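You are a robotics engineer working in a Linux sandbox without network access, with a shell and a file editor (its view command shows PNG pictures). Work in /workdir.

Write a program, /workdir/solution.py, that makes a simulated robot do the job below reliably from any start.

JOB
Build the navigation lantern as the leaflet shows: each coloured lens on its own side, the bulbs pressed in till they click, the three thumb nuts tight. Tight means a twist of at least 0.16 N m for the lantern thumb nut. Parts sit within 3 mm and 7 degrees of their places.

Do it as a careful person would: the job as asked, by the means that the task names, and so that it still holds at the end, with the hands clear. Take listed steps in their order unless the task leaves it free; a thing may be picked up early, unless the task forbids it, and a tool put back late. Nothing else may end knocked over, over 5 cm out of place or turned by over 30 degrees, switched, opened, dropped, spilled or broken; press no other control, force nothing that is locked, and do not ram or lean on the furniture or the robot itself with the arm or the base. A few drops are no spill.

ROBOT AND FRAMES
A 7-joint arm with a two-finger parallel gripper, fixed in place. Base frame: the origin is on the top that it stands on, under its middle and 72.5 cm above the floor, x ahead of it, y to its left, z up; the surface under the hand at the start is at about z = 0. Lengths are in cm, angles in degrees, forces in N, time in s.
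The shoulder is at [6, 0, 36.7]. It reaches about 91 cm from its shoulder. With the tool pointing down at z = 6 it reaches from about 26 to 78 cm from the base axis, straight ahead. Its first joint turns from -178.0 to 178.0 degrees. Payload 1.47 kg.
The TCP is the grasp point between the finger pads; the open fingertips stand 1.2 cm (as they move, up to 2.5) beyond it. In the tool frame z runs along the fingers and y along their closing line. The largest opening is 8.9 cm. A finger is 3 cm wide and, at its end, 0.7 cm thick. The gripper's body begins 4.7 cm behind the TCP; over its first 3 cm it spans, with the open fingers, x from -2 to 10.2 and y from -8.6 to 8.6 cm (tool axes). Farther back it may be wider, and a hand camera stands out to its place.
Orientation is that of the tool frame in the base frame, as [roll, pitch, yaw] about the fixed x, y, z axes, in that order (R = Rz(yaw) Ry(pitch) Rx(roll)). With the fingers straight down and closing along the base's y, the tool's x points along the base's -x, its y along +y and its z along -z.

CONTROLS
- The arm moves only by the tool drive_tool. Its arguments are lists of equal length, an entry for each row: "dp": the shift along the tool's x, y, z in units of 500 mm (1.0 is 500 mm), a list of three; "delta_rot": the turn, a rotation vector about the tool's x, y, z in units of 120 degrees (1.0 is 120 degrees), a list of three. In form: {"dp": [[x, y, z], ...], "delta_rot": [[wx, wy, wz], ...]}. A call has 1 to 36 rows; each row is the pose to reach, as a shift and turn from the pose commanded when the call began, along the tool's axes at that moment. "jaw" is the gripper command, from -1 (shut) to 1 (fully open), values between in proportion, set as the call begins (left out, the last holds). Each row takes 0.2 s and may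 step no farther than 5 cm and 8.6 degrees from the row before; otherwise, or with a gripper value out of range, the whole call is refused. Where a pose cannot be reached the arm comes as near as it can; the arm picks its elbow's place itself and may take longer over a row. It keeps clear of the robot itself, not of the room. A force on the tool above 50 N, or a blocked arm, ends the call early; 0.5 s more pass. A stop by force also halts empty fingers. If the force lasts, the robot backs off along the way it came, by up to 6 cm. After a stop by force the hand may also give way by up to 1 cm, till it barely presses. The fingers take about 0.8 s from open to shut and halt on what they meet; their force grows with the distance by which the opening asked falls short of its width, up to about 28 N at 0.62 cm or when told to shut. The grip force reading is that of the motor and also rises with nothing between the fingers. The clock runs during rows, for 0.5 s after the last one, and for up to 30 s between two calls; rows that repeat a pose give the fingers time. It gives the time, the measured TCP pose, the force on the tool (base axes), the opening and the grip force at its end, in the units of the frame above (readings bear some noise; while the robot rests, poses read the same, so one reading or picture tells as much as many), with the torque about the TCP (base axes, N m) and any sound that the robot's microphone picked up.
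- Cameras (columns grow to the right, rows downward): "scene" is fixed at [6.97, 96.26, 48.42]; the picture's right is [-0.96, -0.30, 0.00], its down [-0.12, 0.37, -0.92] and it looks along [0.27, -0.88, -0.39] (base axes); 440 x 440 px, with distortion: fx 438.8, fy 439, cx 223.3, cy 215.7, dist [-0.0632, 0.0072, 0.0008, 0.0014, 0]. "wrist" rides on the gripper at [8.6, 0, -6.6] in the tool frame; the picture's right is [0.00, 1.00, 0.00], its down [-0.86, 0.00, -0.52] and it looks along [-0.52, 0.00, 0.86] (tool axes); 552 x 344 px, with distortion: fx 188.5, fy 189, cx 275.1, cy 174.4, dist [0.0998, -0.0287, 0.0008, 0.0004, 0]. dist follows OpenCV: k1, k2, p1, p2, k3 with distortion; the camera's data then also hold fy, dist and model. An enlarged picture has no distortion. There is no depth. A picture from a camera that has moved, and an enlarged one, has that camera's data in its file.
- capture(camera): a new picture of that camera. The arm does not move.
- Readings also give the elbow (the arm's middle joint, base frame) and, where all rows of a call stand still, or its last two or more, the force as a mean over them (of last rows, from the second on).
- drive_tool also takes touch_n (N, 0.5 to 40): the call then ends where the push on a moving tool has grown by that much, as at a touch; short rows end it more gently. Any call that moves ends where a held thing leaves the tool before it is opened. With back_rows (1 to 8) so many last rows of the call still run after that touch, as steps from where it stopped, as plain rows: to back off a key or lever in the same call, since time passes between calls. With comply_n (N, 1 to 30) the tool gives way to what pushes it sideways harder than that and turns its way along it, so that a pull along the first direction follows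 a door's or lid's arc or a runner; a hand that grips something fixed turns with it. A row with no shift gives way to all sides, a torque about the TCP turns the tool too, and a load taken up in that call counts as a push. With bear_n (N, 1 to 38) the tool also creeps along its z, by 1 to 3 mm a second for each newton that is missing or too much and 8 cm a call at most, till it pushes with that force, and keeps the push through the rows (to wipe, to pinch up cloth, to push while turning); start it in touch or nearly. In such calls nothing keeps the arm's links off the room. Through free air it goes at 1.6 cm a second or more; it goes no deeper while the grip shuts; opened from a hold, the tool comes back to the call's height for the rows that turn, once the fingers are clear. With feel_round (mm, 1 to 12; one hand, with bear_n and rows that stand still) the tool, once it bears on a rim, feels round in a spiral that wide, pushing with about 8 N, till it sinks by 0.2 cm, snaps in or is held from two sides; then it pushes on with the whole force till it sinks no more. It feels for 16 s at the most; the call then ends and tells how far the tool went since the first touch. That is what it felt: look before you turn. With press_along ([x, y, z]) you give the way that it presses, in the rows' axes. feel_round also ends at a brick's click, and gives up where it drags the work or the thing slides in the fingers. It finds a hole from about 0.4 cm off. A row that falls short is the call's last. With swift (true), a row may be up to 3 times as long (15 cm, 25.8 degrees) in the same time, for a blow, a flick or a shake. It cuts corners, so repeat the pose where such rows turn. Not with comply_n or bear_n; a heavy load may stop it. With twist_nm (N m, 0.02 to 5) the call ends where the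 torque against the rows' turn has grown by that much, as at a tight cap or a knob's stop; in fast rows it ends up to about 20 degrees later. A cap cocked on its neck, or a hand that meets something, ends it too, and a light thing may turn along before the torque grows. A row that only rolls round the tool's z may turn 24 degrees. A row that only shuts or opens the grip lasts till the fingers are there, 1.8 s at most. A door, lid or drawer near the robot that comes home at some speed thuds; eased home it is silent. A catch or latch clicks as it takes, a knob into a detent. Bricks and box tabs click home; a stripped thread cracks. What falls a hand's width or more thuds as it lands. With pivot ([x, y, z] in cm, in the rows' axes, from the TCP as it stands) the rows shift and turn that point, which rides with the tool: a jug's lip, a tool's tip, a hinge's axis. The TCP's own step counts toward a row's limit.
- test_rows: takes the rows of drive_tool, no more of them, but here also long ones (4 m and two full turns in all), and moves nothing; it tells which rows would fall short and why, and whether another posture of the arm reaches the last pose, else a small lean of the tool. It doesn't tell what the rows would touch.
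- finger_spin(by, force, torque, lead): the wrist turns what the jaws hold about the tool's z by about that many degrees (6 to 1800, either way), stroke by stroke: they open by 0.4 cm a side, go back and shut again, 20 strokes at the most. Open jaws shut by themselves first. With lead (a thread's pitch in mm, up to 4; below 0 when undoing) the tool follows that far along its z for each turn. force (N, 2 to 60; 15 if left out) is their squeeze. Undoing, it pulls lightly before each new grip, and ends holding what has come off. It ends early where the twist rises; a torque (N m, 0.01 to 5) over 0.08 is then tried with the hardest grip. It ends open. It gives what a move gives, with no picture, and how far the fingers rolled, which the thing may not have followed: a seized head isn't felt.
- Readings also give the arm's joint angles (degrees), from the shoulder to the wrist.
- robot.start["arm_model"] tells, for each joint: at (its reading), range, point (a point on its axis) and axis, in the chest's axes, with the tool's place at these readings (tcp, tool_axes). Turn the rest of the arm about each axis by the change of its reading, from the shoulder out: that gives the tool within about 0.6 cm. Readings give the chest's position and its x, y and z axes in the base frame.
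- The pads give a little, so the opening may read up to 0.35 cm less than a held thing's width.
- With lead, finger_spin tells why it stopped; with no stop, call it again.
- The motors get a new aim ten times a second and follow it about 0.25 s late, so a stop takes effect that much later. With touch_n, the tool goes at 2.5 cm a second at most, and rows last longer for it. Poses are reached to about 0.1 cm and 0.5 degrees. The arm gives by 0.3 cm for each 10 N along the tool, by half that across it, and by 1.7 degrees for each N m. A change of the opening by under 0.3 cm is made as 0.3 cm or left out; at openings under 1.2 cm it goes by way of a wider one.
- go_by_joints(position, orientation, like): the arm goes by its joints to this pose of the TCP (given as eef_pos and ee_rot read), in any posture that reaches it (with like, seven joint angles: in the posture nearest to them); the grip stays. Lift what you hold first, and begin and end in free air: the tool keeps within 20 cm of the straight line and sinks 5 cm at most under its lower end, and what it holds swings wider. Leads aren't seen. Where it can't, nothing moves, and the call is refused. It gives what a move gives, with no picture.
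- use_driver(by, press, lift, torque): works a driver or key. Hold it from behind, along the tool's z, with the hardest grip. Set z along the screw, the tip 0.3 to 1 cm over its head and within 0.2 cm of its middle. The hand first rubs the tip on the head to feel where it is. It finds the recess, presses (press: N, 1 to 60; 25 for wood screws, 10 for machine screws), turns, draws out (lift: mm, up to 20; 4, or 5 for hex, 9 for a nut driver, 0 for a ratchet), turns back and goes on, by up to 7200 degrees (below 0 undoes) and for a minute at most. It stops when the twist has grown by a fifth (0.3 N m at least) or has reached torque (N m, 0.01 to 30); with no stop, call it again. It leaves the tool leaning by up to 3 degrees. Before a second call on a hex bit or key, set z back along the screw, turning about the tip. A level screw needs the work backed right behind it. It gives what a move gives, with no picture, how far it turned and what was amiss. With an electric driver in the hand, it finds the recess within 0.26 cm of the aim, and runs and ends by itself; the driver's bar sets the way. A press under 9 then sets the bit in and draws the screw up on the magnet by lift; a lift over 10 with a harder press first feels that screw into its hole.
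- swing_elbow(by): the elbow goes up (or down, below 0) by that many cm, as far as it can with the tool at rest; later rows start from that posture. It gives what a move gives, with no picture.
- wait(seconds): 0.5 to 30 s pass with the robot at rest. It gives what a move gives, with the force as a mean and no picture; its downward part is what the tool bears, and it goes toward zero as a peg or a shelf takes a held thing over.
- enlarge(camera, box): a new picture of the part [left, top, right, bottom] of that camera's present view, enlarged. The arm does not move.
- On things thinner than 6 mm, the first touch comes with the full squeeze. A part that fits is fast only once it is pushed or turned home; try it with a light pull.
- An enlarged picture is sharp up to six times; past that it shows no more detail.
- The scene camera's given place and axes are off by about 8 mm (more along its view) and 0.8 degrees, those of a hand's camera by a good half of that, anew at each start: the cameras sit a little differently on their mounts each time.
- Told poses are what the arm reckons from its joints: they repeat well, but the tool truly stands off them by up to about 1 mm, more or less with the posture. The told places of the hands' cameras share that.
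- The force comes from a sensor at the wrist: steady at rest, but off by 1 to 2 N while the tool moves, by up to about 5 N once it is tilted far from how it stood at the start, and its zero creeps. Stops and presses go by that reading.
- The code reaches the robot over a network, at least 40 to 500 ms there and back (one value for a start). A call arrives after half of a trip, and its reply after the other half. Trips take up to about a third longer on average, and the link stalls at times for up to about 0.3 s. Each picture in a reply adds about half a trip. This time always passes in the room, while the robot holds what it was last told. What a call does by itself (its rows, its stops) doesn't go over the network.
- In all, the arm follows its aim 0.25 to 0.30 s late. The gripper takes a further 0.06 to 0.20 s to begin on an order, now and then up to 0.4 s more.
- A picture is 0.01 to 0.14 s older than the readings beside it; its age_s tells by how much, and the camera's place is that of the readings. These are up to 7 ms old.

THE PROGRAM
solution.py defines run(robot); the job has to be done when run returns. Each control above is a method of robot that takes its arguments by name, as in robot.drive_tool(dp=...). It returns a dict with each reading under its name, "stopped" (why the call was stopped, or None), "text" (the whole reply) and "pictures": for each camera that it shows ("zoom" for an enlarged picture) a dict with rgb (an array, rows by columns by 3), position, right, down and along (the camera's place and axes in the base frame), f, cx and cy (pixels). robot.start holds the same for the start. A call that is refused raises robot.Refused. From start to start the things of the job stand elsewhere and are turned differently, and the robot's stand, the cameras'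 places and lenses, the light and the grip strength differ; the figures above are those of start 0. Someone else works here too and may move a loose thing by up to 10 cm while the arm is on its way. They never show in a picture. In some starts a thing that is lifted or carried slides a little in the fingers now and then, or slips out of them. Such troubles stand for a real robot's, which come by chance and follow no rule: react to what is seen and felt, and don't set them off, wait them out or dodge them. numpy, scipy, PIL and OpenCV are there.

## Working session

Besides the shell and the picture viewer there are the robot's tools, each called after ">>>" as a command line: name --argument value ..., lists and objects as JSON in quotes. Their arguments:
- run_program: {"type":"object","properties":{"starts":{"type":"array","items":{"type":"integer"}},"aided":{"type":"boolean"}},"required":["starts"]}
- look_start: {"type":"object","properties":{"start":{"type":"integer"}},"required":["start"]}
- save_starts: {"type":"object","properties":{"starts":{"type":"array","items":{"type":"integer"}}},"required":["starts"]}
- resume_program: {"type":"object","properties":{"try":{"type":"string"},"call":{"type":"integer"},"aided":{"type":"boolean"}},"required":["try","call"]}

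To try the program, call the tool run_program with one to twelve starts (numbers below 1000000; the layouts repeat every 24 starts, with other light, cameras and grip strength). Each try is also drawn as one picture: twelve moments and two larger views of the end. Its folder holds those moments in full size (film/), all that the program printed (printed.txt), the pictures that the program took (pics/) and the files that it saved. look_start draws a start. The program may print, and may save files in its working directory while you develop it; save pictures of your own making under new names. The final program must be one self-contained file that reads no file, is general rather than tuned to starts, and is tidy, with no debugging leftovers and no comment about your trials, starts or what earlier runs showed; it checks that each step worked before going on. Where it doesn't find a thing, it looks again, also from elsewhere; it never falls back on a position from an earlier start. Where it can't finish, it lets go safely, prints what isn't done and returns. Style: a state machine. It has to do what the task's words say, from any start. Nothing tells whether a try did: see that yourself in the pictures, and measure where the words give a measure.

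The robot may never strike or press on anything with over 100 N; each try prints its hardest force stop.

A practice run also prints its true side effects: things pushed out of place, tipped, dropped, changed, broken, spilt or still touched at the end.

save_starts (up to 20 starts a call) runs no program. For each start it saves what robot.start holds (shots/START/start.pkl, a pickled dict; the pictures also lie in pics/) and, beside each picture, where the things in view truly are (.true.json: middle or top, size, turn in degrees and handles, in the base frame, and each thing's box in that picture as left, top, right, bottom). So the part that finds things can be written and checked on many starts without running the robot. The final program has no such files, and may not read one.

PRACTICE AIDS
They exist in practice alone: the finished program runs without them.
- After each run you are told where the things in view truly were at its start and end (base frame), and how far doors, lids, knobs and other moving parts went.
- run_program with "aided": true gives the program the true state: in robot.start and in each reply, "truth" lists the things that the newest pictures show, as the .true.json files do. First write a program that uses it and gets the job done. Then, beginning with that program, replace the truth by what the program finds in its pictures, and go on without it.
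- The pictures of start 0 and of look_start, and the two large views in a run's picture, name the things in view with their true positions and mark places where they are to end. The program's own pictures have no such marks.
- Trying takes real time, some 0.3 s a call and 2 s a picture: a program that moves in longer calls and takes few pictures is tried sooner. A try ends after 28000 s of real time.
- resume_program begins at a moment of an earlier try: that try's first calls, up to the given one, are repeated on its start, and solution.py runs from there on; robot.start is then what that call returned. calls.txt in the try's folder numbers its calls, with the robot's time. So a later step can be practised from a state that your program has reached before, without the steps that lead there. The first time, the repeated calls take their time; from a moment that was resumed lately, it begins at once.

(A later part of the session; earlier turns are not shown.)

```bash
cd /workdir && cat src/d_* src/e_* src/f_* src/g_*
```

```text
# ---------------------------------------------------------------------------------------------------------- world

class Thing:
    def __init__(self, shape, pose):
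        self.shape, self.pose = shape, pose

    @property
    def middle(self):
        return apply(self.pose, self.shape.middle)

    @property
    def cloud(self):
        return apply(self.pose, self.shape.cloud)

    @property
    def tilt(self):
        return angle_between(self.pose[:3, 2], UP)


WORKSPACE = np.array([[-25, -95, 0], [90, 95, 50]])
STAND = np.concatenate([block((9, 13.2), (-12.7, 12.7), (6, 10), 0.6), block((-8, 9), (-12.7, 12.7), (6, 10), 1.0),
                        tube(6.5, 6.5, 10, 40, at=(6, 0), spacing=1.2)])


class Obstacles:
    """The things, and the robot's stand, as something to keep clear of and to look past."""

    def __init__(self, things):
        self.things = things
        self.slabs = [(inv(thing.pose), thing.shape.slab) for thing in things if thing.shape.slab]
        self.cloud = np.concatenate([STAND] + [thing.cloud for thing in things])
        self.tree = cKDTree(self.cloud)

    def floor(self, points):
        """The height of the table, board or plate under the points."""
        height = np.zeros(points.shape[:-1])
        for to_slab, (length, width, top) in self.slabs:
            height[(abs(apply(to_slab, points)[..., :2]) < [length, width]).all(-1)] = top
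        return height

    def distance(self, points, limit=5.0):
        """How far each point is from everything, up to the limit."""
        return np.minimum(np.minimum(self.tree.query(points, distance_upper_bound=limit)[0], limit),
                          points[..., 2] - self.floor(points))

    def hand_room(self, pose, narrow, wide, limit=3.0):
        """The hand's clearance beyond its margins, up to the limit."""
        low, high, margin = hand_boxes(narrow, wide)
        corners = apply(pose, np.where(CORNERS, high[:, None], low[:, None]))
        room = ((corners[..., 2] - self.floor(corners)).min(1) - margin).min()
        if room < -0.3:
            return room
        points = apply(inv(pose), self.cloud)
        points = points[((points > low.min(0) - limit) & (points < high.max(0) + limit)).all(1)]
        if len(points):
            outside = np.maximum(low[:, None] - points, points - high[:, None])
            distance = norm(np.maximum(outside, 0), axis=2) + np.minimum(outside.max(2), 0)
            room = min(room, (distance.min(1) - margin).min())
        return min(room, limit)

    def link_room(self, chain, joints):
        """The clearance of the forearm and the wrist, which keep off the robot by themselves."""
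        elbow, wrist = chain.forward(joints[None])[1][0, [3, 5]]
        points = wrist + np.outer((0, 0.15, 0.3, 0.5), elbow - wrist)
        return norm(self.cloud[len(STAND)::7, None] - points, axis=2).min(initial=wrist[2]) - 6

    def hides(self, points, eye):
        """Which of the points cannot be seen from the eye."""
        rays = points[:, None] + unit(eye - points)[:, None] * np.arange(0.7, 18, 0.4)[:, None]
        return np.isfinite(self.tree.query(rays, distance_upper_bound=0.32)[0]).any(1)


CORNERS = np.array(list(itertools.product((False, True), repeat=3)))


# --------------------------------------------------------------------------------------------------------- camera

class Camera:
    """The wrist camera: its told place on the tool, and the correction to that which calibration finds."""

    def __init__(self, robot, arm):
        self.robot, self.arm = robot, arm
        first = robot.start['pictures']['wrist']
        self.f, self.centre = first['f'], np.array([first['cx'], first['cy']])
        self.size = np.array(first['rgb'].shape[1::-1])
        self.mounts = [inv(arm.pose) @ told_pose(first)]
        self.mount, self.correction = self.mounts[0], np.eye(4)

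    def shoot(self, point, radius):
        """An enlarged picture of what lies within the radius of the point.

        The camera's told place is steadier than the tool's, so the arm takes its bearings from each picture.
        """
        x, y, depth = apply(inv(self.arm.pose @ self.mount @ self.correction), point)
        depth = max(depth, 3.0)
        middle = np.clip(self.centre + self.f * np.array([x, y]) / depth, 30, self.size - 30)
        half = max(self.f * radius / depth * (1 + (x * x + y * y) / depth ** 2), 30)
        box = np.concatenate([np.maximum(middle - half, 0), np.minimum(middle + half, self.size)])
        shot = self.robot.enlarge(camera='wrist', box=[int(v) for v in box])['pictures']['zoom']
        if self.arm.pose is not self.arm.aim:
            self.mounts.append(inv(self.arm.pose) @ told_pose(shot))
            mean = np.mean(self.mounts, 0)
            self.mount = rigid(mean[:3, 3], turn_of(mean))
        self.arm.pose = self.arm.aim = told_pose(shot) @ inv(self.mount)
        return Picture(shot, self, self.arm.pose, self.arm.opening)


def told_pose(shot):
    return rigid(shot['position'], turn_of(np.column_stack([shot['right'], shot['down'], shot['along']])))


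class Picture:
    """An enlarged picture, as the logarithm of its colours."""

    def __init__(self, shot, camera, tool, opening):
        self.log = np.log(shot['rgb'].astype(np.float32) + 12)
        self.f, self.centre = shot['f'], np.array([shot['cx'], shot['cy']])
        self.size = np.array(self.log.shape[1::-1])
        self.told, self.camera, self.tool, self.opening = told_pose(shot), camera, tool, opening
        self.number = DEBUG.number()  # DEBUG

    @property
    def pose(self):
        return self.told @ self.camera.correction

    @property
    def eye(self):
        return self.pose[:3, 3]

    def project(self, points, pose=None):
        """The pixels and depths of the points."""
        seen = apply(inv(self.pose if pose is None else pose), points)
        depth = np.maximum(seen[..., 2], 1.0)
        return self.centre + self.f * seen[..., :2] / depth[..., None], depth

    def sample(self, pixels, image=None):
        return cv2.remap(self.log if image is None else image, pixels.astype(np.float32), None, cv2.INTER_LINEAR,
                         borderMode=cv2.BORDER_REPLICATE)

    def on_level(self, pixels, height):
        """The points at that height which the pixels show."""
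        rays = np.insert((pixels - self.centre) / self.f, 2, 1, axis=-1) @ self.pose[:3, :3].T
        return self.eye + rays * (height - self.eye[2]) / np.minimum(rays[..., 2:], -0.01)

    def shows(self, points, border=4):
        """Which of the points are in the picture and not behind a finger."""
        pixels, depth = self.project(points)
        inside = ((pixels > border) & (pixels < self.size - border)).all(-1) & (depth > 1)
        low, high, _ = hand_boxes(self.opening + 0.15 if self.opening > 1 else 0, self.opening + 0.3)
        eye = apply(inv(self.tool), self.eye)
        rays = apply(inv(self.tool), points)[..., None, :] - eye + 1e-9
        a, b = (low[:12] - eye) / rays, (high[:12] - eye) / rays
        enter, leave = np.minimum(a, b).max(-1), np.maximum(a, b).min(-1)
        return inside & ~((enter < leave) & (enter < 1) & (leave > 0)).any(-1)


# ---------------------------------------------------------------------------------------------------------- seeing

Outline = namedtuple('Outline', 'points pixels normals tints scale facing')


def outline(edges, pose, picture, obstacles=None):
    """The edges that the picture should show: own points, pixels, outward normals, tints, pixels per cm.

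    With them comes the number of edges that face the camera, whether they show or not.
    """
    points, face, side = apply(pose, edges[:, :3]), edges[:, 3:6] @ pose[:3, :3].T, edges[:, 6:9] @ pose[:3, :3].T
    view, marking = unit(picture.eye - points), edges[:, 12] > 0
    facing, siding = (face * view).sum(1), (side * view).sum(1)
    turned = np.flatnonzero(np.where(marking, facing > 0.25, facing * siding < 0))
    keep = turned[picture.shows(points[turned])]
    if obstacles and len(keep):
        keep = keep[~obstacles.hides(points[keep], picture.eye)]
    points, face, side = points[keep], face[keep], side[keep]
    pixels, depth = picture.project(points)
    normals = unit(picture.project(points + 0.01 * unit(np.cross(face, side)))[0] - pixels)[:, ::-1] * [1, -1]
    outward = picture.project(points + 0.01 * (side + face * ~marking[keep, None]))[0] - pixels
    normals *= np.sign((normals * outward).sum(1))[:, None]
    return Outline(edges[keep, :3], pixels, normals, edges[keep, 9:12], picture.f / depth, len(turned))


def contrast(steps, tints):
    """How much the tint drops in steps of colour (edges x samples x 3); for the tint ANY, how large they are."""
    return np.where(tints.any(1)[:, None], np.einsum('nkc,nc->nk', steps, tints), norm(steps, axis=2) * 0.6)


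def crossings(picture, seen, reach):
    """Colour steps across each edge, within the reach: their offsets in pixels, and strengths from 0 to 1."""
    stride = np.maximum(reach * seen.scale / 16, 0.7)[:, None]
    offsets = np.arange(-19, 20) * stride
    pixels = seen.pixels[:, None] + offsets[..., None] * seen.normals[:, None]
    along = seen.normals[:, None, ::-1] * [1.5, -1.5]
    colours = sum(picture.sample(pixels + k * along) for k in (-1, 0, 1)) / 3
    steps = contrast(-6 * gaussian_filter1d(colours, 1.5, axis=1, order=1, mode='nearest'), seen.tints)
    before, at, after = steps[:, :-2], steps[:, 1:-1], steps[:, 2:]
    peak = (at > before) & (at >= after) & (at > 0)
    fine = np.where(peak, (before - after) / np.minimum(2 * (before - 2 * at + after), -1e-9), 0)
    return offsets[:, 1:-1] + fine * stride, peak * at ** 2 / (at ** 2 + 0.15 ** 2)


def support(shape, pose, pictures, obstacles=None):
    """The share of the shape's edges that the pictures bear out."""
    shares, needed = [], 1 if shape.grips else len(shape.edges) / 2
    for picture in pictures:
        seen = outline(shape.edges, pose, picture, obstacles)
        needed = max(needed, seen.facing * (0.25 if obstacles else 0.8))
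        if len(seen.points):
            offsets, strengths = crossings(picture, seen, 0.0)
            width = np.maximum(0.06 * seen.scale, 1.2)[:, None]
            shares += list((strengths * np.exp(-0.5 * (offsets / width) ** 2)).max(1))
    return float(np.sum(shares) / max(len(shares), needed))


def fit(shape, pose, pictures, slack, reach=0.4, frame=None, obstacles=None, camera_slack=(0,) * 6):
    """The pose that lays the shape's edges best on those in the pictures.

    The slack tells how far the pose may be off, along and about the axes of the frame (by default the room's axes
    at the shape's middle). With a camera slack, the camera's correction is fitted as well.
    """
    frame = rigid(apply(pose, shape.middle)) if frame is None else frame
    camera, slack = pictures[0].camera, np.concatenate([slack, camera_slack])
    free, own, correction = np.flatnonzero(slack), inv(frame) @ pose, camera.correction

    def poses(change):
        return frame @ rigid(change[:3], change[3:6]) @ own, correction @ rigid(change[6:9], change[9:])

    def shifts(change):
        at, corrected = poses(change)
        return np.concatenate([((picture.project(apply(at, seen.points), picture.told @ corrected)[0] - seen.pixels)
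                                * seen.normals).sum(1) for picture, seen in views])

    change = np.zeros(12)
    for width in np.geomspace(reach, 0.04, 2 + max(0, round(2 * math.log(reach / 0.04)))):
        views = [(picture, outline(shape.edges, pose, picture, obstacles)) for picture in pictures]
        views = [(picture, seen) for picture, seen in views if len(seen.points)]
        if not views:
            break
        offsets, strengths = map(np.concatenate, zip(*[crossings(*view, 2.5 * width) for view in views]))
        scale = np.concatenate([seen.scale for _, seen in views])
        slope = np.stack([shifts(change + 0.01 * np.eye(12)[i]) * 100 for i in free], 1)
        spread_px, step = np.maximum(width * scale, 1.0)[:, None], np.zeros(len(free))
        for _ in range(4):
            belief = strengths * np.exp(-0.5 * ((offsets - (slope @ step)[:, None]) / spread_px) ** 2)
            belief /= belief.sum(1, keepdims=True) + 0.1
            weight = 1 / (np.maximum(0.05 * scale, 1.0) ** 2 + spread_px[:, 0] ** 2)
            step = np.linalg.solve(
                slope.T @ (slope * (weight * belief.sum(1))[:, None]) + np.diag(slack[free] ** -2.0),
                slope.T @ (weight * (belief * offsets).sum(1)) - change[free] / slack[free] ** 2)
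        change[free] += step
        pose, camera.correction = poses(change)
    return pose


def scan(shape, poses, picture, grain, span):
    """Slides each pose over a level grid, span to either side; gives (score, pose) at the best place of each."""
    ticks = np.arange(-round(span / grain), round(span / grain) + 1) * grain
    grid = np.stack([*np.meshgrid(ticks, ticks), np.zeros((len(ticks),) * 2)], -1).reshape(-1, 3)
    found, blurred = [], None
    for pose in poses:
        seen = outline(shape.edges, pose, picture)
        if len(seen.points) < max(10, 0.4 * seen.facing):
            continue
        some = np.linspace(0, len(seen.points) - 1, min(len(seen.points), 90)).astype(int)
        width = max(0.75 * grain * seen.scale.mean(), 1.0)
        blurred = cv2.GaussianBlur(picture.log, None, 0.5 * width) if blurred is None else blurred
        pixels = picture.project(apply(pose, seen.points[some])[:, None] + grid)[0]
        across = width * seen.normals[some, None]
        steps = contrast(picture.sample(pixels - across, blurred) - picture.sample(pixels + across, blurred),
                         seen.tints[some])
        scores = (steps / (abs(steps) + 0.3)).mean(0)
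        found.append((scores.max(), rigid(grid[scores.argmax()]) @ pose))
    return sorted(found, key=lambda item: -item[0])


def patches(shape, picture, known):
    """Where the picture shows patches of the shape's paint and size beside the known things: (weight, spot)."""
    paint, cell = shape.paint, min(shape.paint.size / 5, 0.5)
    red, green, blue = cv2.split(cv2.GaussianBlur(picture.log, None, 0.7))
    painted = cv2.inRange(cv2.merge([red - green, green - blue, green]), paint.low, paint.high)
    for cloud in [STAND] + [thing.cloud for thing in known]:
        pixels, depth = picture.project(cloud[::3])
        if depth.min() > 1:
            cv2.fillConvexPoly(painted, cv2.convexHull(pixels.round().astype(np.int32)), 0)
    corners = np.clip(picture.on_level(picture.size * CORNERS[:4, 1:], 0.0), *WORKSPACE)
    xs, ys = [np.arange(low, high + cell, cell) for low, high in zip(corners.min(0)[:2], corners.max(0))]
    spots = np.stack(np.broadcast_arrays(xs, ys[:, None], paint.height), -1)
    seen = cv2.remap(painted, picture.project(spots)[0].astype(np.float32), None, cv2.INTER_LINEAR) / np.float32(255)
    size = paint.size / cell
    heap = cv2.GaussianBlur(seen, None, 0.6 * size, borderType=cv2.BORDER_CONSTANT)
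    heap -= 0.7 * cv2.GaussianBlur(seen, None, 1.5 * size, borderType=cv2.BORDER_CONSTANT)
    tops = (heap == cv2.dilate(heap, np.ones((int(size) * 2 + 1,) * 2))) & (heap > 0.06)
    return [patch for patch, shown in zip(zip(heap[tops], spots[tops]), picture.shows(spots[tops])) if shown]


def locate(shape, spot, pictures, obstacles, span=None):
    """The likeliest pose of the shape near the spot, whichever way it lies, and the support for it."""
    grain, scenery = max(0.2, shape.radius / 22), not shape.grips
    foot = spot * [1, 1, 0] + (0 if scenery else obstacles.floor(spot)) * UP
    step = math.degrees(1.6 * grain / shape.radius)
    tried = []
    for rest in shape.rests:
        angles = [0] if shape.round and abs(rest[2, 2]) > 0.99 else np.arange(0, 360, step)
        poses, limit = [shape.lying(spin(angle) @ rest, foot) for angle in angles], len(tried) + 4
        for _, pose in scan(shape, poses, pictures[0], grain, span or 0.6 + 0.4 * shape.radius):
            if len(tried) < limit and all(unlikeness(shape, pose, other) > 4 * grain for other in tried[limit - 4:]):
                tried.append(pose)
    slack = (2, 2, 0.05, 0, 0, 5) if scenery else (1, 1, 1, 15, 15, 15) if len(pictures) > 1 else (1, 1, 0.4, 6, 6, 10)
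    poses = [fit(shape, pose, pictures, slack, 2.5 * grain) for pose in tried]
    return max([(support(shape, pose, pictures), pose) for pose in poses], key=lambda item: item[0], default=(0, None))


def unlikeness(shape, a, b):
    """How far the shape's farthest point lies from where it would be in the other pose."""
    ends = np.outer([shape.cloud[:, 2].min(), shape.cloud[:, 2].max()], UP) if shape.round else shape.cloud[::23]
    return min(norm(apply(a @ turn, ends) - apply(b, ends), axis=1).max() for turn in shape.alike)


# --------------------------------------------------------------------------------------------------------- motion

# What is held: the thing, its pose in the tool frame as last seen, the grip, and that pose as it was taken.
Held = namedtuple('Held', 'thing pose grip taken')


def lifted(pose, height):
    """The tool's pose, or poses, moved up along the pads."""
    closing = pose[..., :3, 1]
    pose = pose.copy()
    pose[..., :3, 3] += height * unit(UP - closing * closing[..., 2:])
    return pose


class Mover:
    """Moves the hand through free air, clear of the known things."""

    def __init__(self, arm, camera, things):
        self.arm, self.chain, self.camera, self.things = arm, arm.chain, camera, things
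        self.held = None

    def obstacles(self, *left_out):
        left_out += (self.held.thing,) if self.held else ()
        return Obstacles([thing for thing in self.things if thing not in left_out])

    def room(self, obstacles, pose, joints):
        """The clearance of the arm, the hand and what it holds."""
        room = min(obstacles.hand_room(pose, self.arm.opening, self.arm.opening),
                   obstacles.link_room(self.chain, joints))
        if self.held and room > 0:
            room = min(room, obstacles.distance(apply(pose @ self.held.pose, self.held.thing.shape.cloud[::3])).min())
        return room

    def raised(self, joints, height):
        """The joints for the nearest pose in easy reach that is at least so high."""
        pose = self.chain.forward(joints[None])[0][0]
        if pose[2, 3] > height - 0.5:
            return joints
        outward = unit((pose[:3, 3] - 20 * pose[:3, 2] - self.chain.shoulder) * [1, 1, 0])
        poses = [rigid((height - pose[2, 3]) * UP + k * outward) @ pose for k in (0, 1.5, -2, 3, 5, -5, 8, 12, -10)]
        options, strain = self.chain.postures(poses, joints)
        return options[np.argmin(strain + 0.4 * np.arange(len(poses)))] if np.isfinite(strain).any() else joints

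    def sweep(self, stops):
        """Joints at short steps along the straight ways from stop to stop."""
        path = [stops[0]]
        for a, b in zip(stops, stops[1:]):
            poses = self.chain.forward(np.linspace(a, b, 13))[0]
            distance, angle = 12 * np.max([gap(*pair) for pair in zip(poses, poses[1:])], 0)
            path += list(np.linspace(a, b, 2 * math.ceil(max(distance / 4.2, angle / 7) - 0.02) + 1)[1:])

    def clear_way(self, start, end, obstacles):
        """The poses along the lowest way between two postures that leaves room, less of it only near its ends."""
        ends = self.chain.forward(np.array([start, end]))[0]
        rooms = np.array([self.room(obstacles, *at) for at in zip(ends, (start, end))])
        lowest = 0 if gap(*ends)[0] < 5 else np.clip(ends[1, 2, 3], 14, 22)
        for height in [lowest] + [height for height in (18, 22, 26, 31, 37, 44) if height > lowest]:
            joints = self.sweep([start, self.raised(start, height), self.raised(end, height), end])
            poses = self.chain.forward(joints)[0]
            needed = (rooms - 0.15 + 0.1 * norm(poses[:, None, :3, 3] - ends[:, :3, 3], axis=2)).min(1)
            if all(self.room(obstacles, *at) > min(room, 1.5) for *at, room in zip(poses, joints, needed)):
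                return list(poses[2::2])
        raise Setback('no clear way for the arm')

    def back_out(self, obstacles):
        """Takes the hand straight up out of a tight place."""
        poses = [lifted(self.arm.aim, height) for height in range(0, 17, 2)]
        free = next((pose for pose in poses if self.room(obstacles, pose, self.arm.joints) > 1.2), poses[0])
        if free is not poses[0]:
            self.arm.drive([free], step=2)

    def travel(self, goal):
        """Goes to a pose in free air."""
        obstacles = self.obstacles()
        self.back_out(obstacles)
        start, end = self.chain.postures([self.arm.aim, goal])[0]
        start[6] += 360 * round((self.arm.joints[6] - start[6]) / 360)
        arrived = self.arm.drive(self.clear_way(start, end, obstacles)[:-1] + [goal])
        if not arrived and 'out of reach' not in self.arm.text:
            raise Setback('the arm was stopped on its way')
        joints = np.linspace(self.arm.joints, end, 9)
        poses, points, _ = self.chain.forward(joints)
        if not arrived or norm(points[0, 3] - points[-1, 3]) > 8 or np.ptp(joints[:, 4:], axis=0).max() > 60:
            DEBUG.say('travel', arrived, self.arm.joints.round(), end.round())  # DEBUG
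            if all(self.room(obstacles, *at) > 0.8 for at in zip(poses, joints)):
                arrived |= self.arm.settle(goal, end)
        if not arrived:
            raise Setback('the arm could not follow its way')

    def look_from(self, point, distance=26.0, slant=15.0, sight=(20, 0), unlike=(), ignoring=()):
        """Takes the camera to where it sees the point, about so far from the vertical, and not as from unlike.

        The sight tells how far the line of sight is off the tool's axis: toward the fingers, and sideways.
        """
        back = apply(roll(sight[1]) @ pitch(-sight[0]), -UP)
        options = []
        for heading, lean, reach in itertools.product(range(0, 360, 15), range(-30, 60, 10), (1, 1.25)):
            turn = spin(heading) @ DOWN @ pitch(lean)
            toward = apply(turn, back)
            if all(angle_between(toward, eye - point) > 30 for eye in unlike):
                eye = point + reach * distance * toward
                options.append((rigid(eye - apply(turn, self.camera.mount[:3, 3])) @ turn,
                                abs(angle_between(toward, UP) - slant) / 25 + 3 * (reach - 1), eye))
        joints, strain = self.chain.postures([pose for pose, _, _ in options])
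        costs = strain + [cost for _, cost, _ in options] + abs(joints - self.arm.joints).max(1) / 100
        obstacles, screens = self.obstacles(), self.obstacles(*ignoring)
        spots = point + 0.8 * np.vstack([np.eye(3), -np.eye(3)[:2]])
        lowest, best = np.inf, None
        for i in np.argsort(costs):
            if costs[i] >= lowest:
                break
            cost = costs[i] + 4 * screens.hides(spots, options[i][2]).mean()
            if cost < lowest and self.room(obstacles, options[i][0], joints[i]) > 2:
                lowest, best = cost, options[i][0]
        if best is None:
            raise Setback('no place to look from')
        self.travel(best)
```

```bash
cd /workdir && cat src/h_* src/i_* src/j_*
```

```text
# ---------------------------------------------------------------------------------------------------------- scout

STOCK = {DECK: 1, TOP: 1, RED_LENS: 1, GREEN_LENS: 1, BULB: 4, NUT: 3, ROUND_LENS: 1, WHITE_LENS: 1, SCREEN: 3}
CALIBRATION_VIEWS = [(32, 0, (20, 0)), (20, 25, (32, 0)), (22, 30, (0, 30)), (44, 30, (30, 0)), (22, 30, (0, -30)),
                     (19, 10, (15, 0)), (26, 42, (20, 0))]
ANYWAY = (1, 1, 1, 10, 10, 10)
LEVEL = (1, 1, 0.03, 0, 0, 5)


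class Scout:
    """Finds the things, and keeps their poses up to date."""

    def __init__(self, mover):
        self.mover, self.arm, self.camera, self.things = mover, mover.arm, mover.camera, mover.things
        self.searches = 0

    def all(self, *shapes):
        return [thing for thing in self.things if thing.shape in shapes]

    def missing(self):
        return [shape for shape, count in STOCK.items() if len(self.all(shape)) < count]

    def overview(self, azimuths):
        """Wide pictures from high above the table."""
        pictures = []
        for azimuth in azimuths:
            pose = rigid(self.arm.chain.shoulder * [1, 1, 0] + polar(42, azimuth, 45)) @ spin(azimuth) @ DOWN @ pitch(30)
            if not self.arm.settle(pose, self.arm.chain.postures(pose)[0][0]):
                self.mover.travel(pose)
            pictures.append(self.camera.shoot(apply(pose @ self.camera.mount, 40 * UP), 100))
        return pictures

    def survey(self):
        """Finds the leaflet, the base and the boards, calibrates the camera, and looks over both boards."""
        self.arm.drive([shift(z=max(0.0, 40 - self.arm.aim[2, 3])) @ self.arm.aim])
        self.things.clear()
        pictures, needed = [], [LEAFLET, BASE, PARTS_BOARD, LENS_BOARD]
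        for azimuths in ((-50, 0, 50), (90, 25, -25, -90)):
            pictures += self.overview(azimuths)
            needed = [shape for shape in needed if not self.find_scenery(shape, pictures)]
            if not needed:
                break
        else:
            raise Setback('no sight of the ' + needed[0].name)
        self.calibrate(self.all(BASE)[0])
        self.find_scenery(BRUSH, pictures)
        parts, lenses = self.all(PARTS_BOARD) + self.all(LENS_BOARD)
        if parts.pose[:3, 0] @ lenses.pose[:3, 0] < 0:
            lenses.pose = lenses.pose @ spin(180)
        for thing in self.all(LEAFLET, PARTS_BOARD, LENS_BOARD):
            thing.pose = fit(thing.shape, thing.pose, pictures, LEVEL, 1.0)
        self.search(lenses.middle, [TOP, RED_LENS, GREEN_LENS, ROUND_LENS, WHITE_LENS])
        self.search(parts.middle, [DECK, BULB, NUT, SCREEN])

    def find_scenery(self, shape, pictures):
        """Looks for a large thing that stands on the table, and tells if it was there."""
        found = [locate(shape, spot, [picture] + [other for other in pictures if other is not picture], None)
                 for picture in pictures for spot in likeliest(patches(shape, picture, self.things), 2)]
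        score, pose = max(found, key=lambda item: item[0], default=(0, None))
        DEBUG.note('scenery', shape, pose, pictures, score)  # DEBUG
        if score > (0.5 if shape in (PARTS_BOARD, LENS_BOARD) else 0.38):
            self.things.append(Thing(shape, pose))
            return True
        return False

    def calibrate(self, base):
        """Fits the camera's place on the hand, with the base's pose, to varied views of the sockets."""
        pictures = []
        for distance, slant, sight in CALIBRATION_VIEWS:
            point = apply(base.pose, SOCKET_TOP * UP)
            self.mover.look_from(point, distance, slant, sight, [seen.eye for seen in pictures[-2:]], [base])
            if not pictures:
                base.pose = locate(BASE, point, [self.camera.shoot(point, 13)], None)[1]
            pictures.append(self.camera.shoot(point, 5))
        for reach in (0.8, 0.3, 0.1):
            base.pose = fit(SOCKETS, shift(z=-base.pose[2, 3]) @ base.pose, pictures, (2, 2, 0.05, 0, 0, 5), reach,
                            camera_slack=(0.5, 0.5, 0.5, 0.7, 0.7, 0.7))
        scores = [support(SOCKETS, base.pose, [picture]) for picture in pictures]
        DEBUG.note('calibrated', SOCKETS, base.pose, pictures, *scores, self.camera.correction)  # DEBUG
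        if sorted(scores)[1] < 0.5:
            self.camera.correction = np.eye(4)
            raise Setback('the views of the base do not agree')

    def search(self, point, shapes, slant=0.0):
        """Looks over the table around the point for missing parts of these shapes."""
        self.mover.look_from(point, 38, slant, ignoring=self.things)
        tiles = [self.camera.shoot(point + [x, y, 1], 14) for x in (-12, 12) for y in (-12, 12)]
        for board in self.all(PARTS_BOARD, LENS_BOARD):
            if norm(board.middle - point) < 12:
                board.pose = fit(board.shape, board.pose, tiles, LEVEL, 1.0)
        if not self.all(BRUSH):
            self.find_scenery(BRUSH, tiles)
        doubtful = []
        for shape in [shape for shape in STOCK if shape in shapes]:
            known = [thing for thing in self.things if thing.shape not in (PARTS_BOARD, LENS_BOARD)]
            spots = self.berths(shape) + likeliest([patch for tile in tiles for patch in patches(shape, tile, known)], 7)
            for spot in spots:
                if (shape in self.missing() and any(tile.shows(spot) for tile in tiles)
                        and all(norm((other.middle - spot)[:2]) > 1.4 for other in self.all(shape))):
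                    score, thing = self.examine(shape, spot)
                    if score > 0.75:
                        self.admit(thing)
                    elif score > 0.5:
                        doubtful.append((score, thing))
        for _, thing in sorted(doubtful, key=lambda item: -item[0]):
            if thing.shape in self.missing() and self.admit(thing):
                self.inspect(thing, 0.6)

    def berths(self, shape):
        """The spots on the parts board that are made for the shape."""
        spots = {BULB: CUPS, SCREEN: HOLDERS}.get(shape, [])
        return [apply(self.all(PARTS_BOARD)[0].pose, (x, y, BOARD_TOP + shape.middle[2])) for x, y in spots]

    def examine(self, shape, spot):
        """How well an enlarged picture shows a thing of that shape at the spot, and that thing."""
        picture = self.camera.shoot(spot, 1.3 * shape.radius + 1.5)
        score, pose = locate(shape, spot, [picture], self.mover.obstacles())
        DEBUG.note('examine', shape, pose, [picture], score)  # DEBUG
        return score, score and Thing(shape, shape.standard(pose))

    def admit(self, thing):
        """Adds a thing, unless another is known to be in its place."""
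        free = all(norm(other.middle - thing.middle) > 1.2 for other in self.things if not other.shape.slab)
        if free:
            self.things.append(thing)
        return free

    def hunt(self, shape, last_seen):
        """Looks for a missing part: where one was last seen, then all over the table, from ever other sides."""
        boards = self.all(PARTS_BOARD, LENS_BOARD)
        points = [board.middle for board in boards[::1 if shape in (DECK, BULB, NUT, SCREEN) else -1]]
        points += [apply(board.pose, (x, y, 0)) for board in boards for x in (16, -16) for y in (-20, 20)]
        for point in last_seen + points:
            self.searches += 1
            count = len(self.all(shape))
            try:
                self.search(point * [1, 1, 0], [other for other in self.missing() if other is not SCREEN] + [shape],
                            (25, 0, 35)[self.searches % 3])
            except Setback as setback:
                print('Could not look there:', setback)
            if len(self.all(shape)) > count:
                return
        raise Setback('no sight of a ' + shape.name)

    def views(self, point, radius, slants, ignoring):
        """Close pictures of a place from different sides."""
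        pictures = []
        sight = (0, 0) if self.mover.held else (20, 0)
        for slant in slants:
            self.mover.look_from(point, 25, slant, sight, [picture.eye for picture in pictures], ignoring)
            pictures.append(self.camera.shoot(point, radius))
        return pictures

    def inspect(self, thing, enough=0.45):
        """Measures a loose part from two sides; forgets it if it is not there."""
        shape = thing.shape
        pictures = self.views(thing.middle, 1.2 * shape.radius + 1.5, (15, 30), [thing])
        obstacles = self.mover.obstacles(thing)
        poses = [locate(shape, thing.middle, pictures, obstacles)[1], thing.pose]
        poses = [fit(shape, pose, pictures, ANYWAY, 0.15, obstacles=obstacles) for pose in poses if pose is not None]
        score, pose = max([(min(support(shape, pose, [picture], obstacles) for picture in pictures), pose)
                           for pose in poses], key=lambda item: item[0])
        DEBUG.note('inspect', shape, pose, pictures, score)  # DEBUG
        if score < enough:
            self.things.remove(thing)
            return False
        thing.pose = shape.standard(turned_by_holes(shape, pose, pictures) if shape in (DECK, TOP) else pose)
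        return True


def likeliest(found, count):
    """The spots of the weightiest patches, but none twice."""
    spots = []
    for _, spot in sorted(found, key=lambda patch: -patch[0]):
        if all(norm(spot - other) > 1.2 for other in spots):
            spots.append(spot)
    return spots[:count]


def turned_by_holes(shape, pose, pictures):
    """The pose of a disc with its holes where the pictures show them."""
    holes = Shape('holes', [shape.cloud], [shape.edges[(shape.edges[:, 2] == 0.5) & (shape.edges[:, 12] > 0)]],
                  shape.paint)
    poses = [pose for _, pose in scan(holes, [pose @ spin(angle) for angle in range(360)], pictures[0], 0.15, 0)[:30:3]]
    poses = [fit(holes, pose, pictures, (0, 0, 0, 0, 0, 3), 0.2, frame=pose) for pose in poses]
    pose = max(poses, key=lambda pose: support(holes, pose, pictures))
    DEBUG.note('holes', shape, pose, pictures, support(holes, pose, pictures))  # DEBUG
    return fit(shape, pose, pictures, ANYWAY, 0.08)


# -------------------------------------------------------------------------------------------------------- planning

APPROACH = 4.5
MOST_LEAN = 62.0

# Goals: poses for a part and their costs, how far the tool may lean there, and from how high it must come down.
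# Where the part fits into something, that is the carrier: they meet at the entry's height over the goal, and the
# part is in once it is lower than home.
Goals = namedtuple('Goals', 'poses costs lean rise carrier entry home', defaults=(MOST_LEAN, APPROACH, None, 0, 0))
# A move: a grasp (the tool's pose in the part's frame), the grip that it takes, and the goal.
Move = namedtuple('Move', 'grasp grip goal')


def jaw_room(grip):
    """The opening with which the fingers come to a grip and leave it."""
    return max(grip.width + 0.85, 1.3)


def squeeze(grip):
    """The opening to ask for: short enough of the width for the full force."""
    return max(grip.width - grip.play - 1.0, 0.0)


def headings(pose):
    """The pose's turn, facing every way."""
    return [spin(heading) @ rigid(turn=turn_of(pose)) for heading in range(0, 360, 30)]


def leaning(poses):
    return angle_between(poses[..., :3, 2], -UP)


def rough_grips(thing):
    """Level grips from all sides on a part as it lies, whatever its faces."""
    to_own, closings = inv(thing.pose), polar(1, np.arange(0, 180, 10))
    along = closings @ (thing.cloud - thing.middle).T
    points, widths = thing.middle + closings * (along.max(1) + along.min(1))[:, None] / 2, np.ptp(along, axis=1)
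    depth = min(0.55, np.ptp(thing.cloud[:, 2]) / 2 - 0.12)
    return [Grip(apply(to_own, point), to_own[:3, :3] @ closing, width, depth, width / 4, width - widths.min() + 0.1)
            for point, closing, width in zip(points, closings, widths) if width < 7.5]


def all_grasps(grips):
    """Grasps, their grips' numbers and their costs: each grip, leaning any way, anywhere on the pads."""
    leans = np.array([pitch(lean) for lean in range(0, 360, 10)])
    spots = list(itertools.product((0, 0.55, -0.55, 1.05, -1.05), (1, 0.7, 0.35)))
    grasps, numbers, costs = [], [], []
    for (number, grip), sign in itertools.product(enumerate(grips), (1, -1)):
        along = unit(grip.closing * grip.closing[2] - UP) if abs(grip.closing[2]) < 0.99 else unit(np.cross((0, 1, 0), grip.closing))
        frame = shift(*grip.point)
        frame[:3, :3] = np.column_stack([np.cross(sign * grip.closing, along), sign * grip.closing, along])
        for side, share in spots:
            grasps.append(frame @ leans @ shift(side, 0, share * grip.depth - tip_reach(grip.width)))
            numbers += [number] * len(leans)
            costs += [grip.cost + 0.5 * abs(side) + 2 * (1 - share)] * len(leans)
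    return np.concatenate(grasps), np.array(numbers), np.array(costs)


class Planner:
    """Chooses how to grasp a part and where to take it."""

    def __init__(self, mover, scout):
        self.mover, self.chain, self.scout = mover, mover.chain, scout

    def plan(self, thing, seats):
        """A move to a seat; else to where the part stands well; else to where it can be stood up next."""
        move = self.pair(thing, seats) or self.pair(thing, self.parking(thing))
        if move:
            return move
        for rest, heading in itertools.product(thing.shape.rests[1:2], range(0, 360, 45)):
            move = self.pair(thing, self.parking(thing, [spin(heading) @ rest]))
            if move and self.pair(Thing(thing.shape, move.goal), self.parking(thing), instead_of=thing):
                return move
        return None

    def shifting(self, thing):
        """A move that takes a part out of an awkward place by any grip, and leaves it lying as it does."""
        if thing.shape is SCREEN and thing.tilt < 45:
            return None
        return self.pair(thing, self.parking(thing, headings(thing.pose)), rough_grips(thing))

    def screwing(self, nut, grip):
        """The upright grasp on a nut that leaves the wrist most room to turn either way."""
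        grasps = np.array([shift(z=grip.point[2] - grip.depth + tip_reach(grip.width)) @ spin(heading) @ DOWN
                           for heading in range(0, 360, 15)])
        obstacles = self.mover.obstacles(nut, *self.scout.all(BASE))
        joints, strain = self.reach(nut.pose @ grasps, APPROACH)
        costs = strain + [self.crowding(obstacles, pose, at, grip.width, jaw_room(grip), 0)
                          for pose, at in zip(nut.pose @ grasps, joints)]
        costs = np.max([np.roll(costs, k) for k in range(-4, 5)], 0)
        if np.isinf(costs.min()):
            raise Setback('no way to turn a nut')
        return grasps[np.argmin(costs + abs(joints[:, 6] - self.mover.arm.joints[6]) / 500)]

    def parking(self, thing, turns=None):
        """Free places on the boards where the part can be set down: upright, unless turns are given."""
        shape, boards = thing.shape, self.scout.all(PARTS_BOARD) + self.scout.all(LENS_BOARD)
        if shape is SCREEN and not turns:
            others = [other.middle for other in self.scout.all(SCREEN)]
            poses = [rigid(berth - shape.middle[2] * UP) @ spin(bearing(boards[0].pose[:3, 1]) + angle)
                     for berth in self.scout.berths(SCREEN) for angle in (0, 180)
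                     if all(norm(berth - other) > 3 for other in others)]
            return Goals(np.reshape(poses, (-1, 4, 4)), np.array([awkwardness(pose[:3, 3]) for pose in poses]),
                         carrier=boards[0], entry=1.3, home=1.0)
        obstacles, inside = self.mover.obstacles(thing), 12.5 - min(shape.radius, 5)
        spots = np.concatenate([apply(board.pose, block((-inside, inside), (-inside, inside), (BOARD_TOP,) * 2, 2.0))
                                for board in boards])
        rooms = obstacles.tree.query(spots + 0.8 * UP)[0] - shape.radius
        costs = np.where(rooms > 0.6, awkwardness(spots) - np.minimum(rooms, 6) / 5, np.inf)
        chosen = likeliest([(-cost, spot) for cost, spot in zip(costs, spots) if np.isfinite(cost)], 16)[::4]
        turns = turns or [spin(heading) for heading in range(0, 360, 20)]
        drops = (0, 0.45) if shape is NUT else (0,)
        options = [(shape.lying(turn, spot + drop * UP), 0.2 * rank + 3 * drop)
                   for rank, spot in enumerate(chosen) for turn in turns for drop in drops]
        return Goals(np.reshape([pose for pose, _ in options], (-1, 4, 4)), np.array([cost for _, cost in options]))

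    def pair(self, thing, goals, grips=None, instead_of=None):
        """The best move that picks the part up and takes it to one of the goals, if there is one."""
        grips = thing.shape.grips if grips is None else grips
        if not (len(goals.poses) and grips):
            return None
        grasps, numbers, costs = all_grasps(grips)
        picks = thing.pose @ grasps
        end_leans = np.degrees(np.arccos(np.clip(-grasps[:, :3, 2] @ goals.poses[:, 2, :3].T, -1, 1))).min(1)
        costs = costs + (leaning(picks) / 40) ** 2 + (end_leans / 40) ** 2 + 3 * abs(picks[:, 2, 1])
        chosen = np.flatnonzero((leaning(picks) < MOST_LEAN) & (end_leans < goals.lean) & (abs(picks[:, 2, 1]) < 0.7))
        if not len(chosen):
            return None
        joints, strain = self.reach(picks[chosen], APPROACH)
        others = self.mover.obstacles(thing, instead_of)
        around = Obstacles(others.things + [thing])
        lowest, best, tries = np.inf, None, 0
        for k in np.argsort(costs[chosen] + strain):
            grasp, grip, cost = grasps[chosen[k]], grips[numbers[chosen[k]]], costs[chosen[k]] + strain[k]
            if cost >= lowest or tries > (40 if best else 400):
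                break
            opening = jaw_room(grip)
            cost += self.crowding(around, picks[chosen[k]], joints[k], opening - 0.1, opening, APPROACH)
            if cost < lowest:
                tries += 1
                extra, goal = self.placing(grasp, grip, goals, others)
                if cost + extra < lowest:
                    lowest, best = cost + extra, Move(grasp, grip, goal)
        return best

    def placing(self, grasp, grip, goals, obstacles, least=0.0):
        """The goal that is best reached with this grasp, leaving at least so much room, and its cost."""
        ends = goals.poses @ grasp
        chosen = np.flatnonzero(leaning(ends) < goals.lean)
        lowest, best = np.inf, None
        if len(chosen):
            joints, strain = self.reach(ends[chosen], goals.rise)
            costs = goals.costs[chosen] + strain
            for k in np.argsort(costs)[:30]:
                if costs[k] >= lowest:
                    break
                cost = costs[k] + self.crowding(obstacles, ends[chosen[k]], joints[k], grip.width, jaw_room(grip),
                                                goals.rise, least)
                if cost < lowest and goals.carrier:
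                    cost += 2 * self.blindness(obstacles, ends[chosen[k]], goals.entry)
                if cost < lowest:
                    lowest, best = cost, goals.poses[chosen[k]]
        return lowest, best

    def blindness(self, obstacles, pose, entry):
        """The share of the space at the fingertips that is hidden from the camera just before the part goes in."""
        pose = shift(z=entry + 0.6) @ pose
        spots = apply(pose, [(0, y, z) for y in (-0.7, 0, 0.7) for z in (1.5, 3)])
        return obstacles.hides(spots, apply(pose, self.mover.camera.mount[:3, 3])).mean()

    def reach(self, poses, rise):
        """The joints for the poses, and the strain there or above them, whichever is greater."""
        joints, strain = self.chain.postures(np.concatenate([poses, lifted(poses, rise)]))
        return joints[:len(poses)], strain.reshape(2, -1).max(0)

    def crowding(self, obstacles, pose, joints, narrow, wide, rise, least=0.0):
        """A cost for how near the hand comes to anything on its way down to the pose: infinite if it touches."""
        room = 0.4
        for height in [0, 0.7] + list(np.arange(1.5, rise + 0.7, 1.5)):
            room = min(room, obstacles.hand_room(lifted(pose, height), narrow, wide, 0.4))
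            if room < least:
                return np.inf
        return 2.5 * (0.4 - room) if obstacles.link_room(self.chain, joints) > 0.5 else np.inf


def awkwardness(points):
    """How far the points are from the middle of the arm's reach."""
    return abs(norm(points[..., :2] - [6, 0], axis=-1) - 42) / 20


# -------------------------------------------------------------------------------------------------------- leaflet

# A step: the part, what carries it, its seat on that, and the entry, home and lean of its goals.
Step = namedtuple('Step', 'shape carrier seat entry home lean')

STEPS = [
    *[Step(BULB, BASE, rigid(polar(SOCKET_RADIUS, angle, FLOOR_TOP + 0.05)), 1.15, 0.8, 21)
      for angle in (PORT, STERN, STARBOARD)],
    *[Step(SCREEN, BASE, spin(angle) @ shift(SCREEN_RADIUS, 0, FLOOR_TOP), 1.6, 0.45, 36) for angle in RODS],
    *[Step(lens, BASE, spin(angle) @ shift(z=FLOOR_TOP), 0.6, 0.35, 36)
      for lens, angle in ((GREEN_LENS, STARBOARD), (WHITE_LENS, STERN), (RED_LENS, PORT))],
    Step(DECK, BASE, shift(z=DECK_SEAT), ROD_TOP - DECK_SEAT, 6.0, 36),
    Step(BULB, DECK, shift(z=0.6), 1.3, 0.9, 21),
    Step(ROUND_LENS, DECK, shift(z=0.5), 0.4, 0.22, 36),
    Step(TOP, BASE, shift(z=TOP_SEAT), ROD_TOP - TOP_SEAT, 1.0, 36),
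    *[Step(NUT, BASE, rigid(polar(ROD_RADIUS, angle, 14.0)), 1.0, 0.8, 16) for angle in RODS]]


def seat_goals(step, carrier):
    """All the poses in which a step's part sits right in its seat."""
    seat = carrier.pose @ step.seat
    turns = [spin(angle) for angle in range(0, 360, 15)] if step.shape.round else [np.eye(4)]
    poses = np.array([seat @ turn @ alike for turn in turns for alike in step.shape.alike])
    return Goals(poses, np.zeros(len(poses)), step.lean, ROD_TOP + 1.5 - seat[2, 3], carrier, step.entry, step.home)
```

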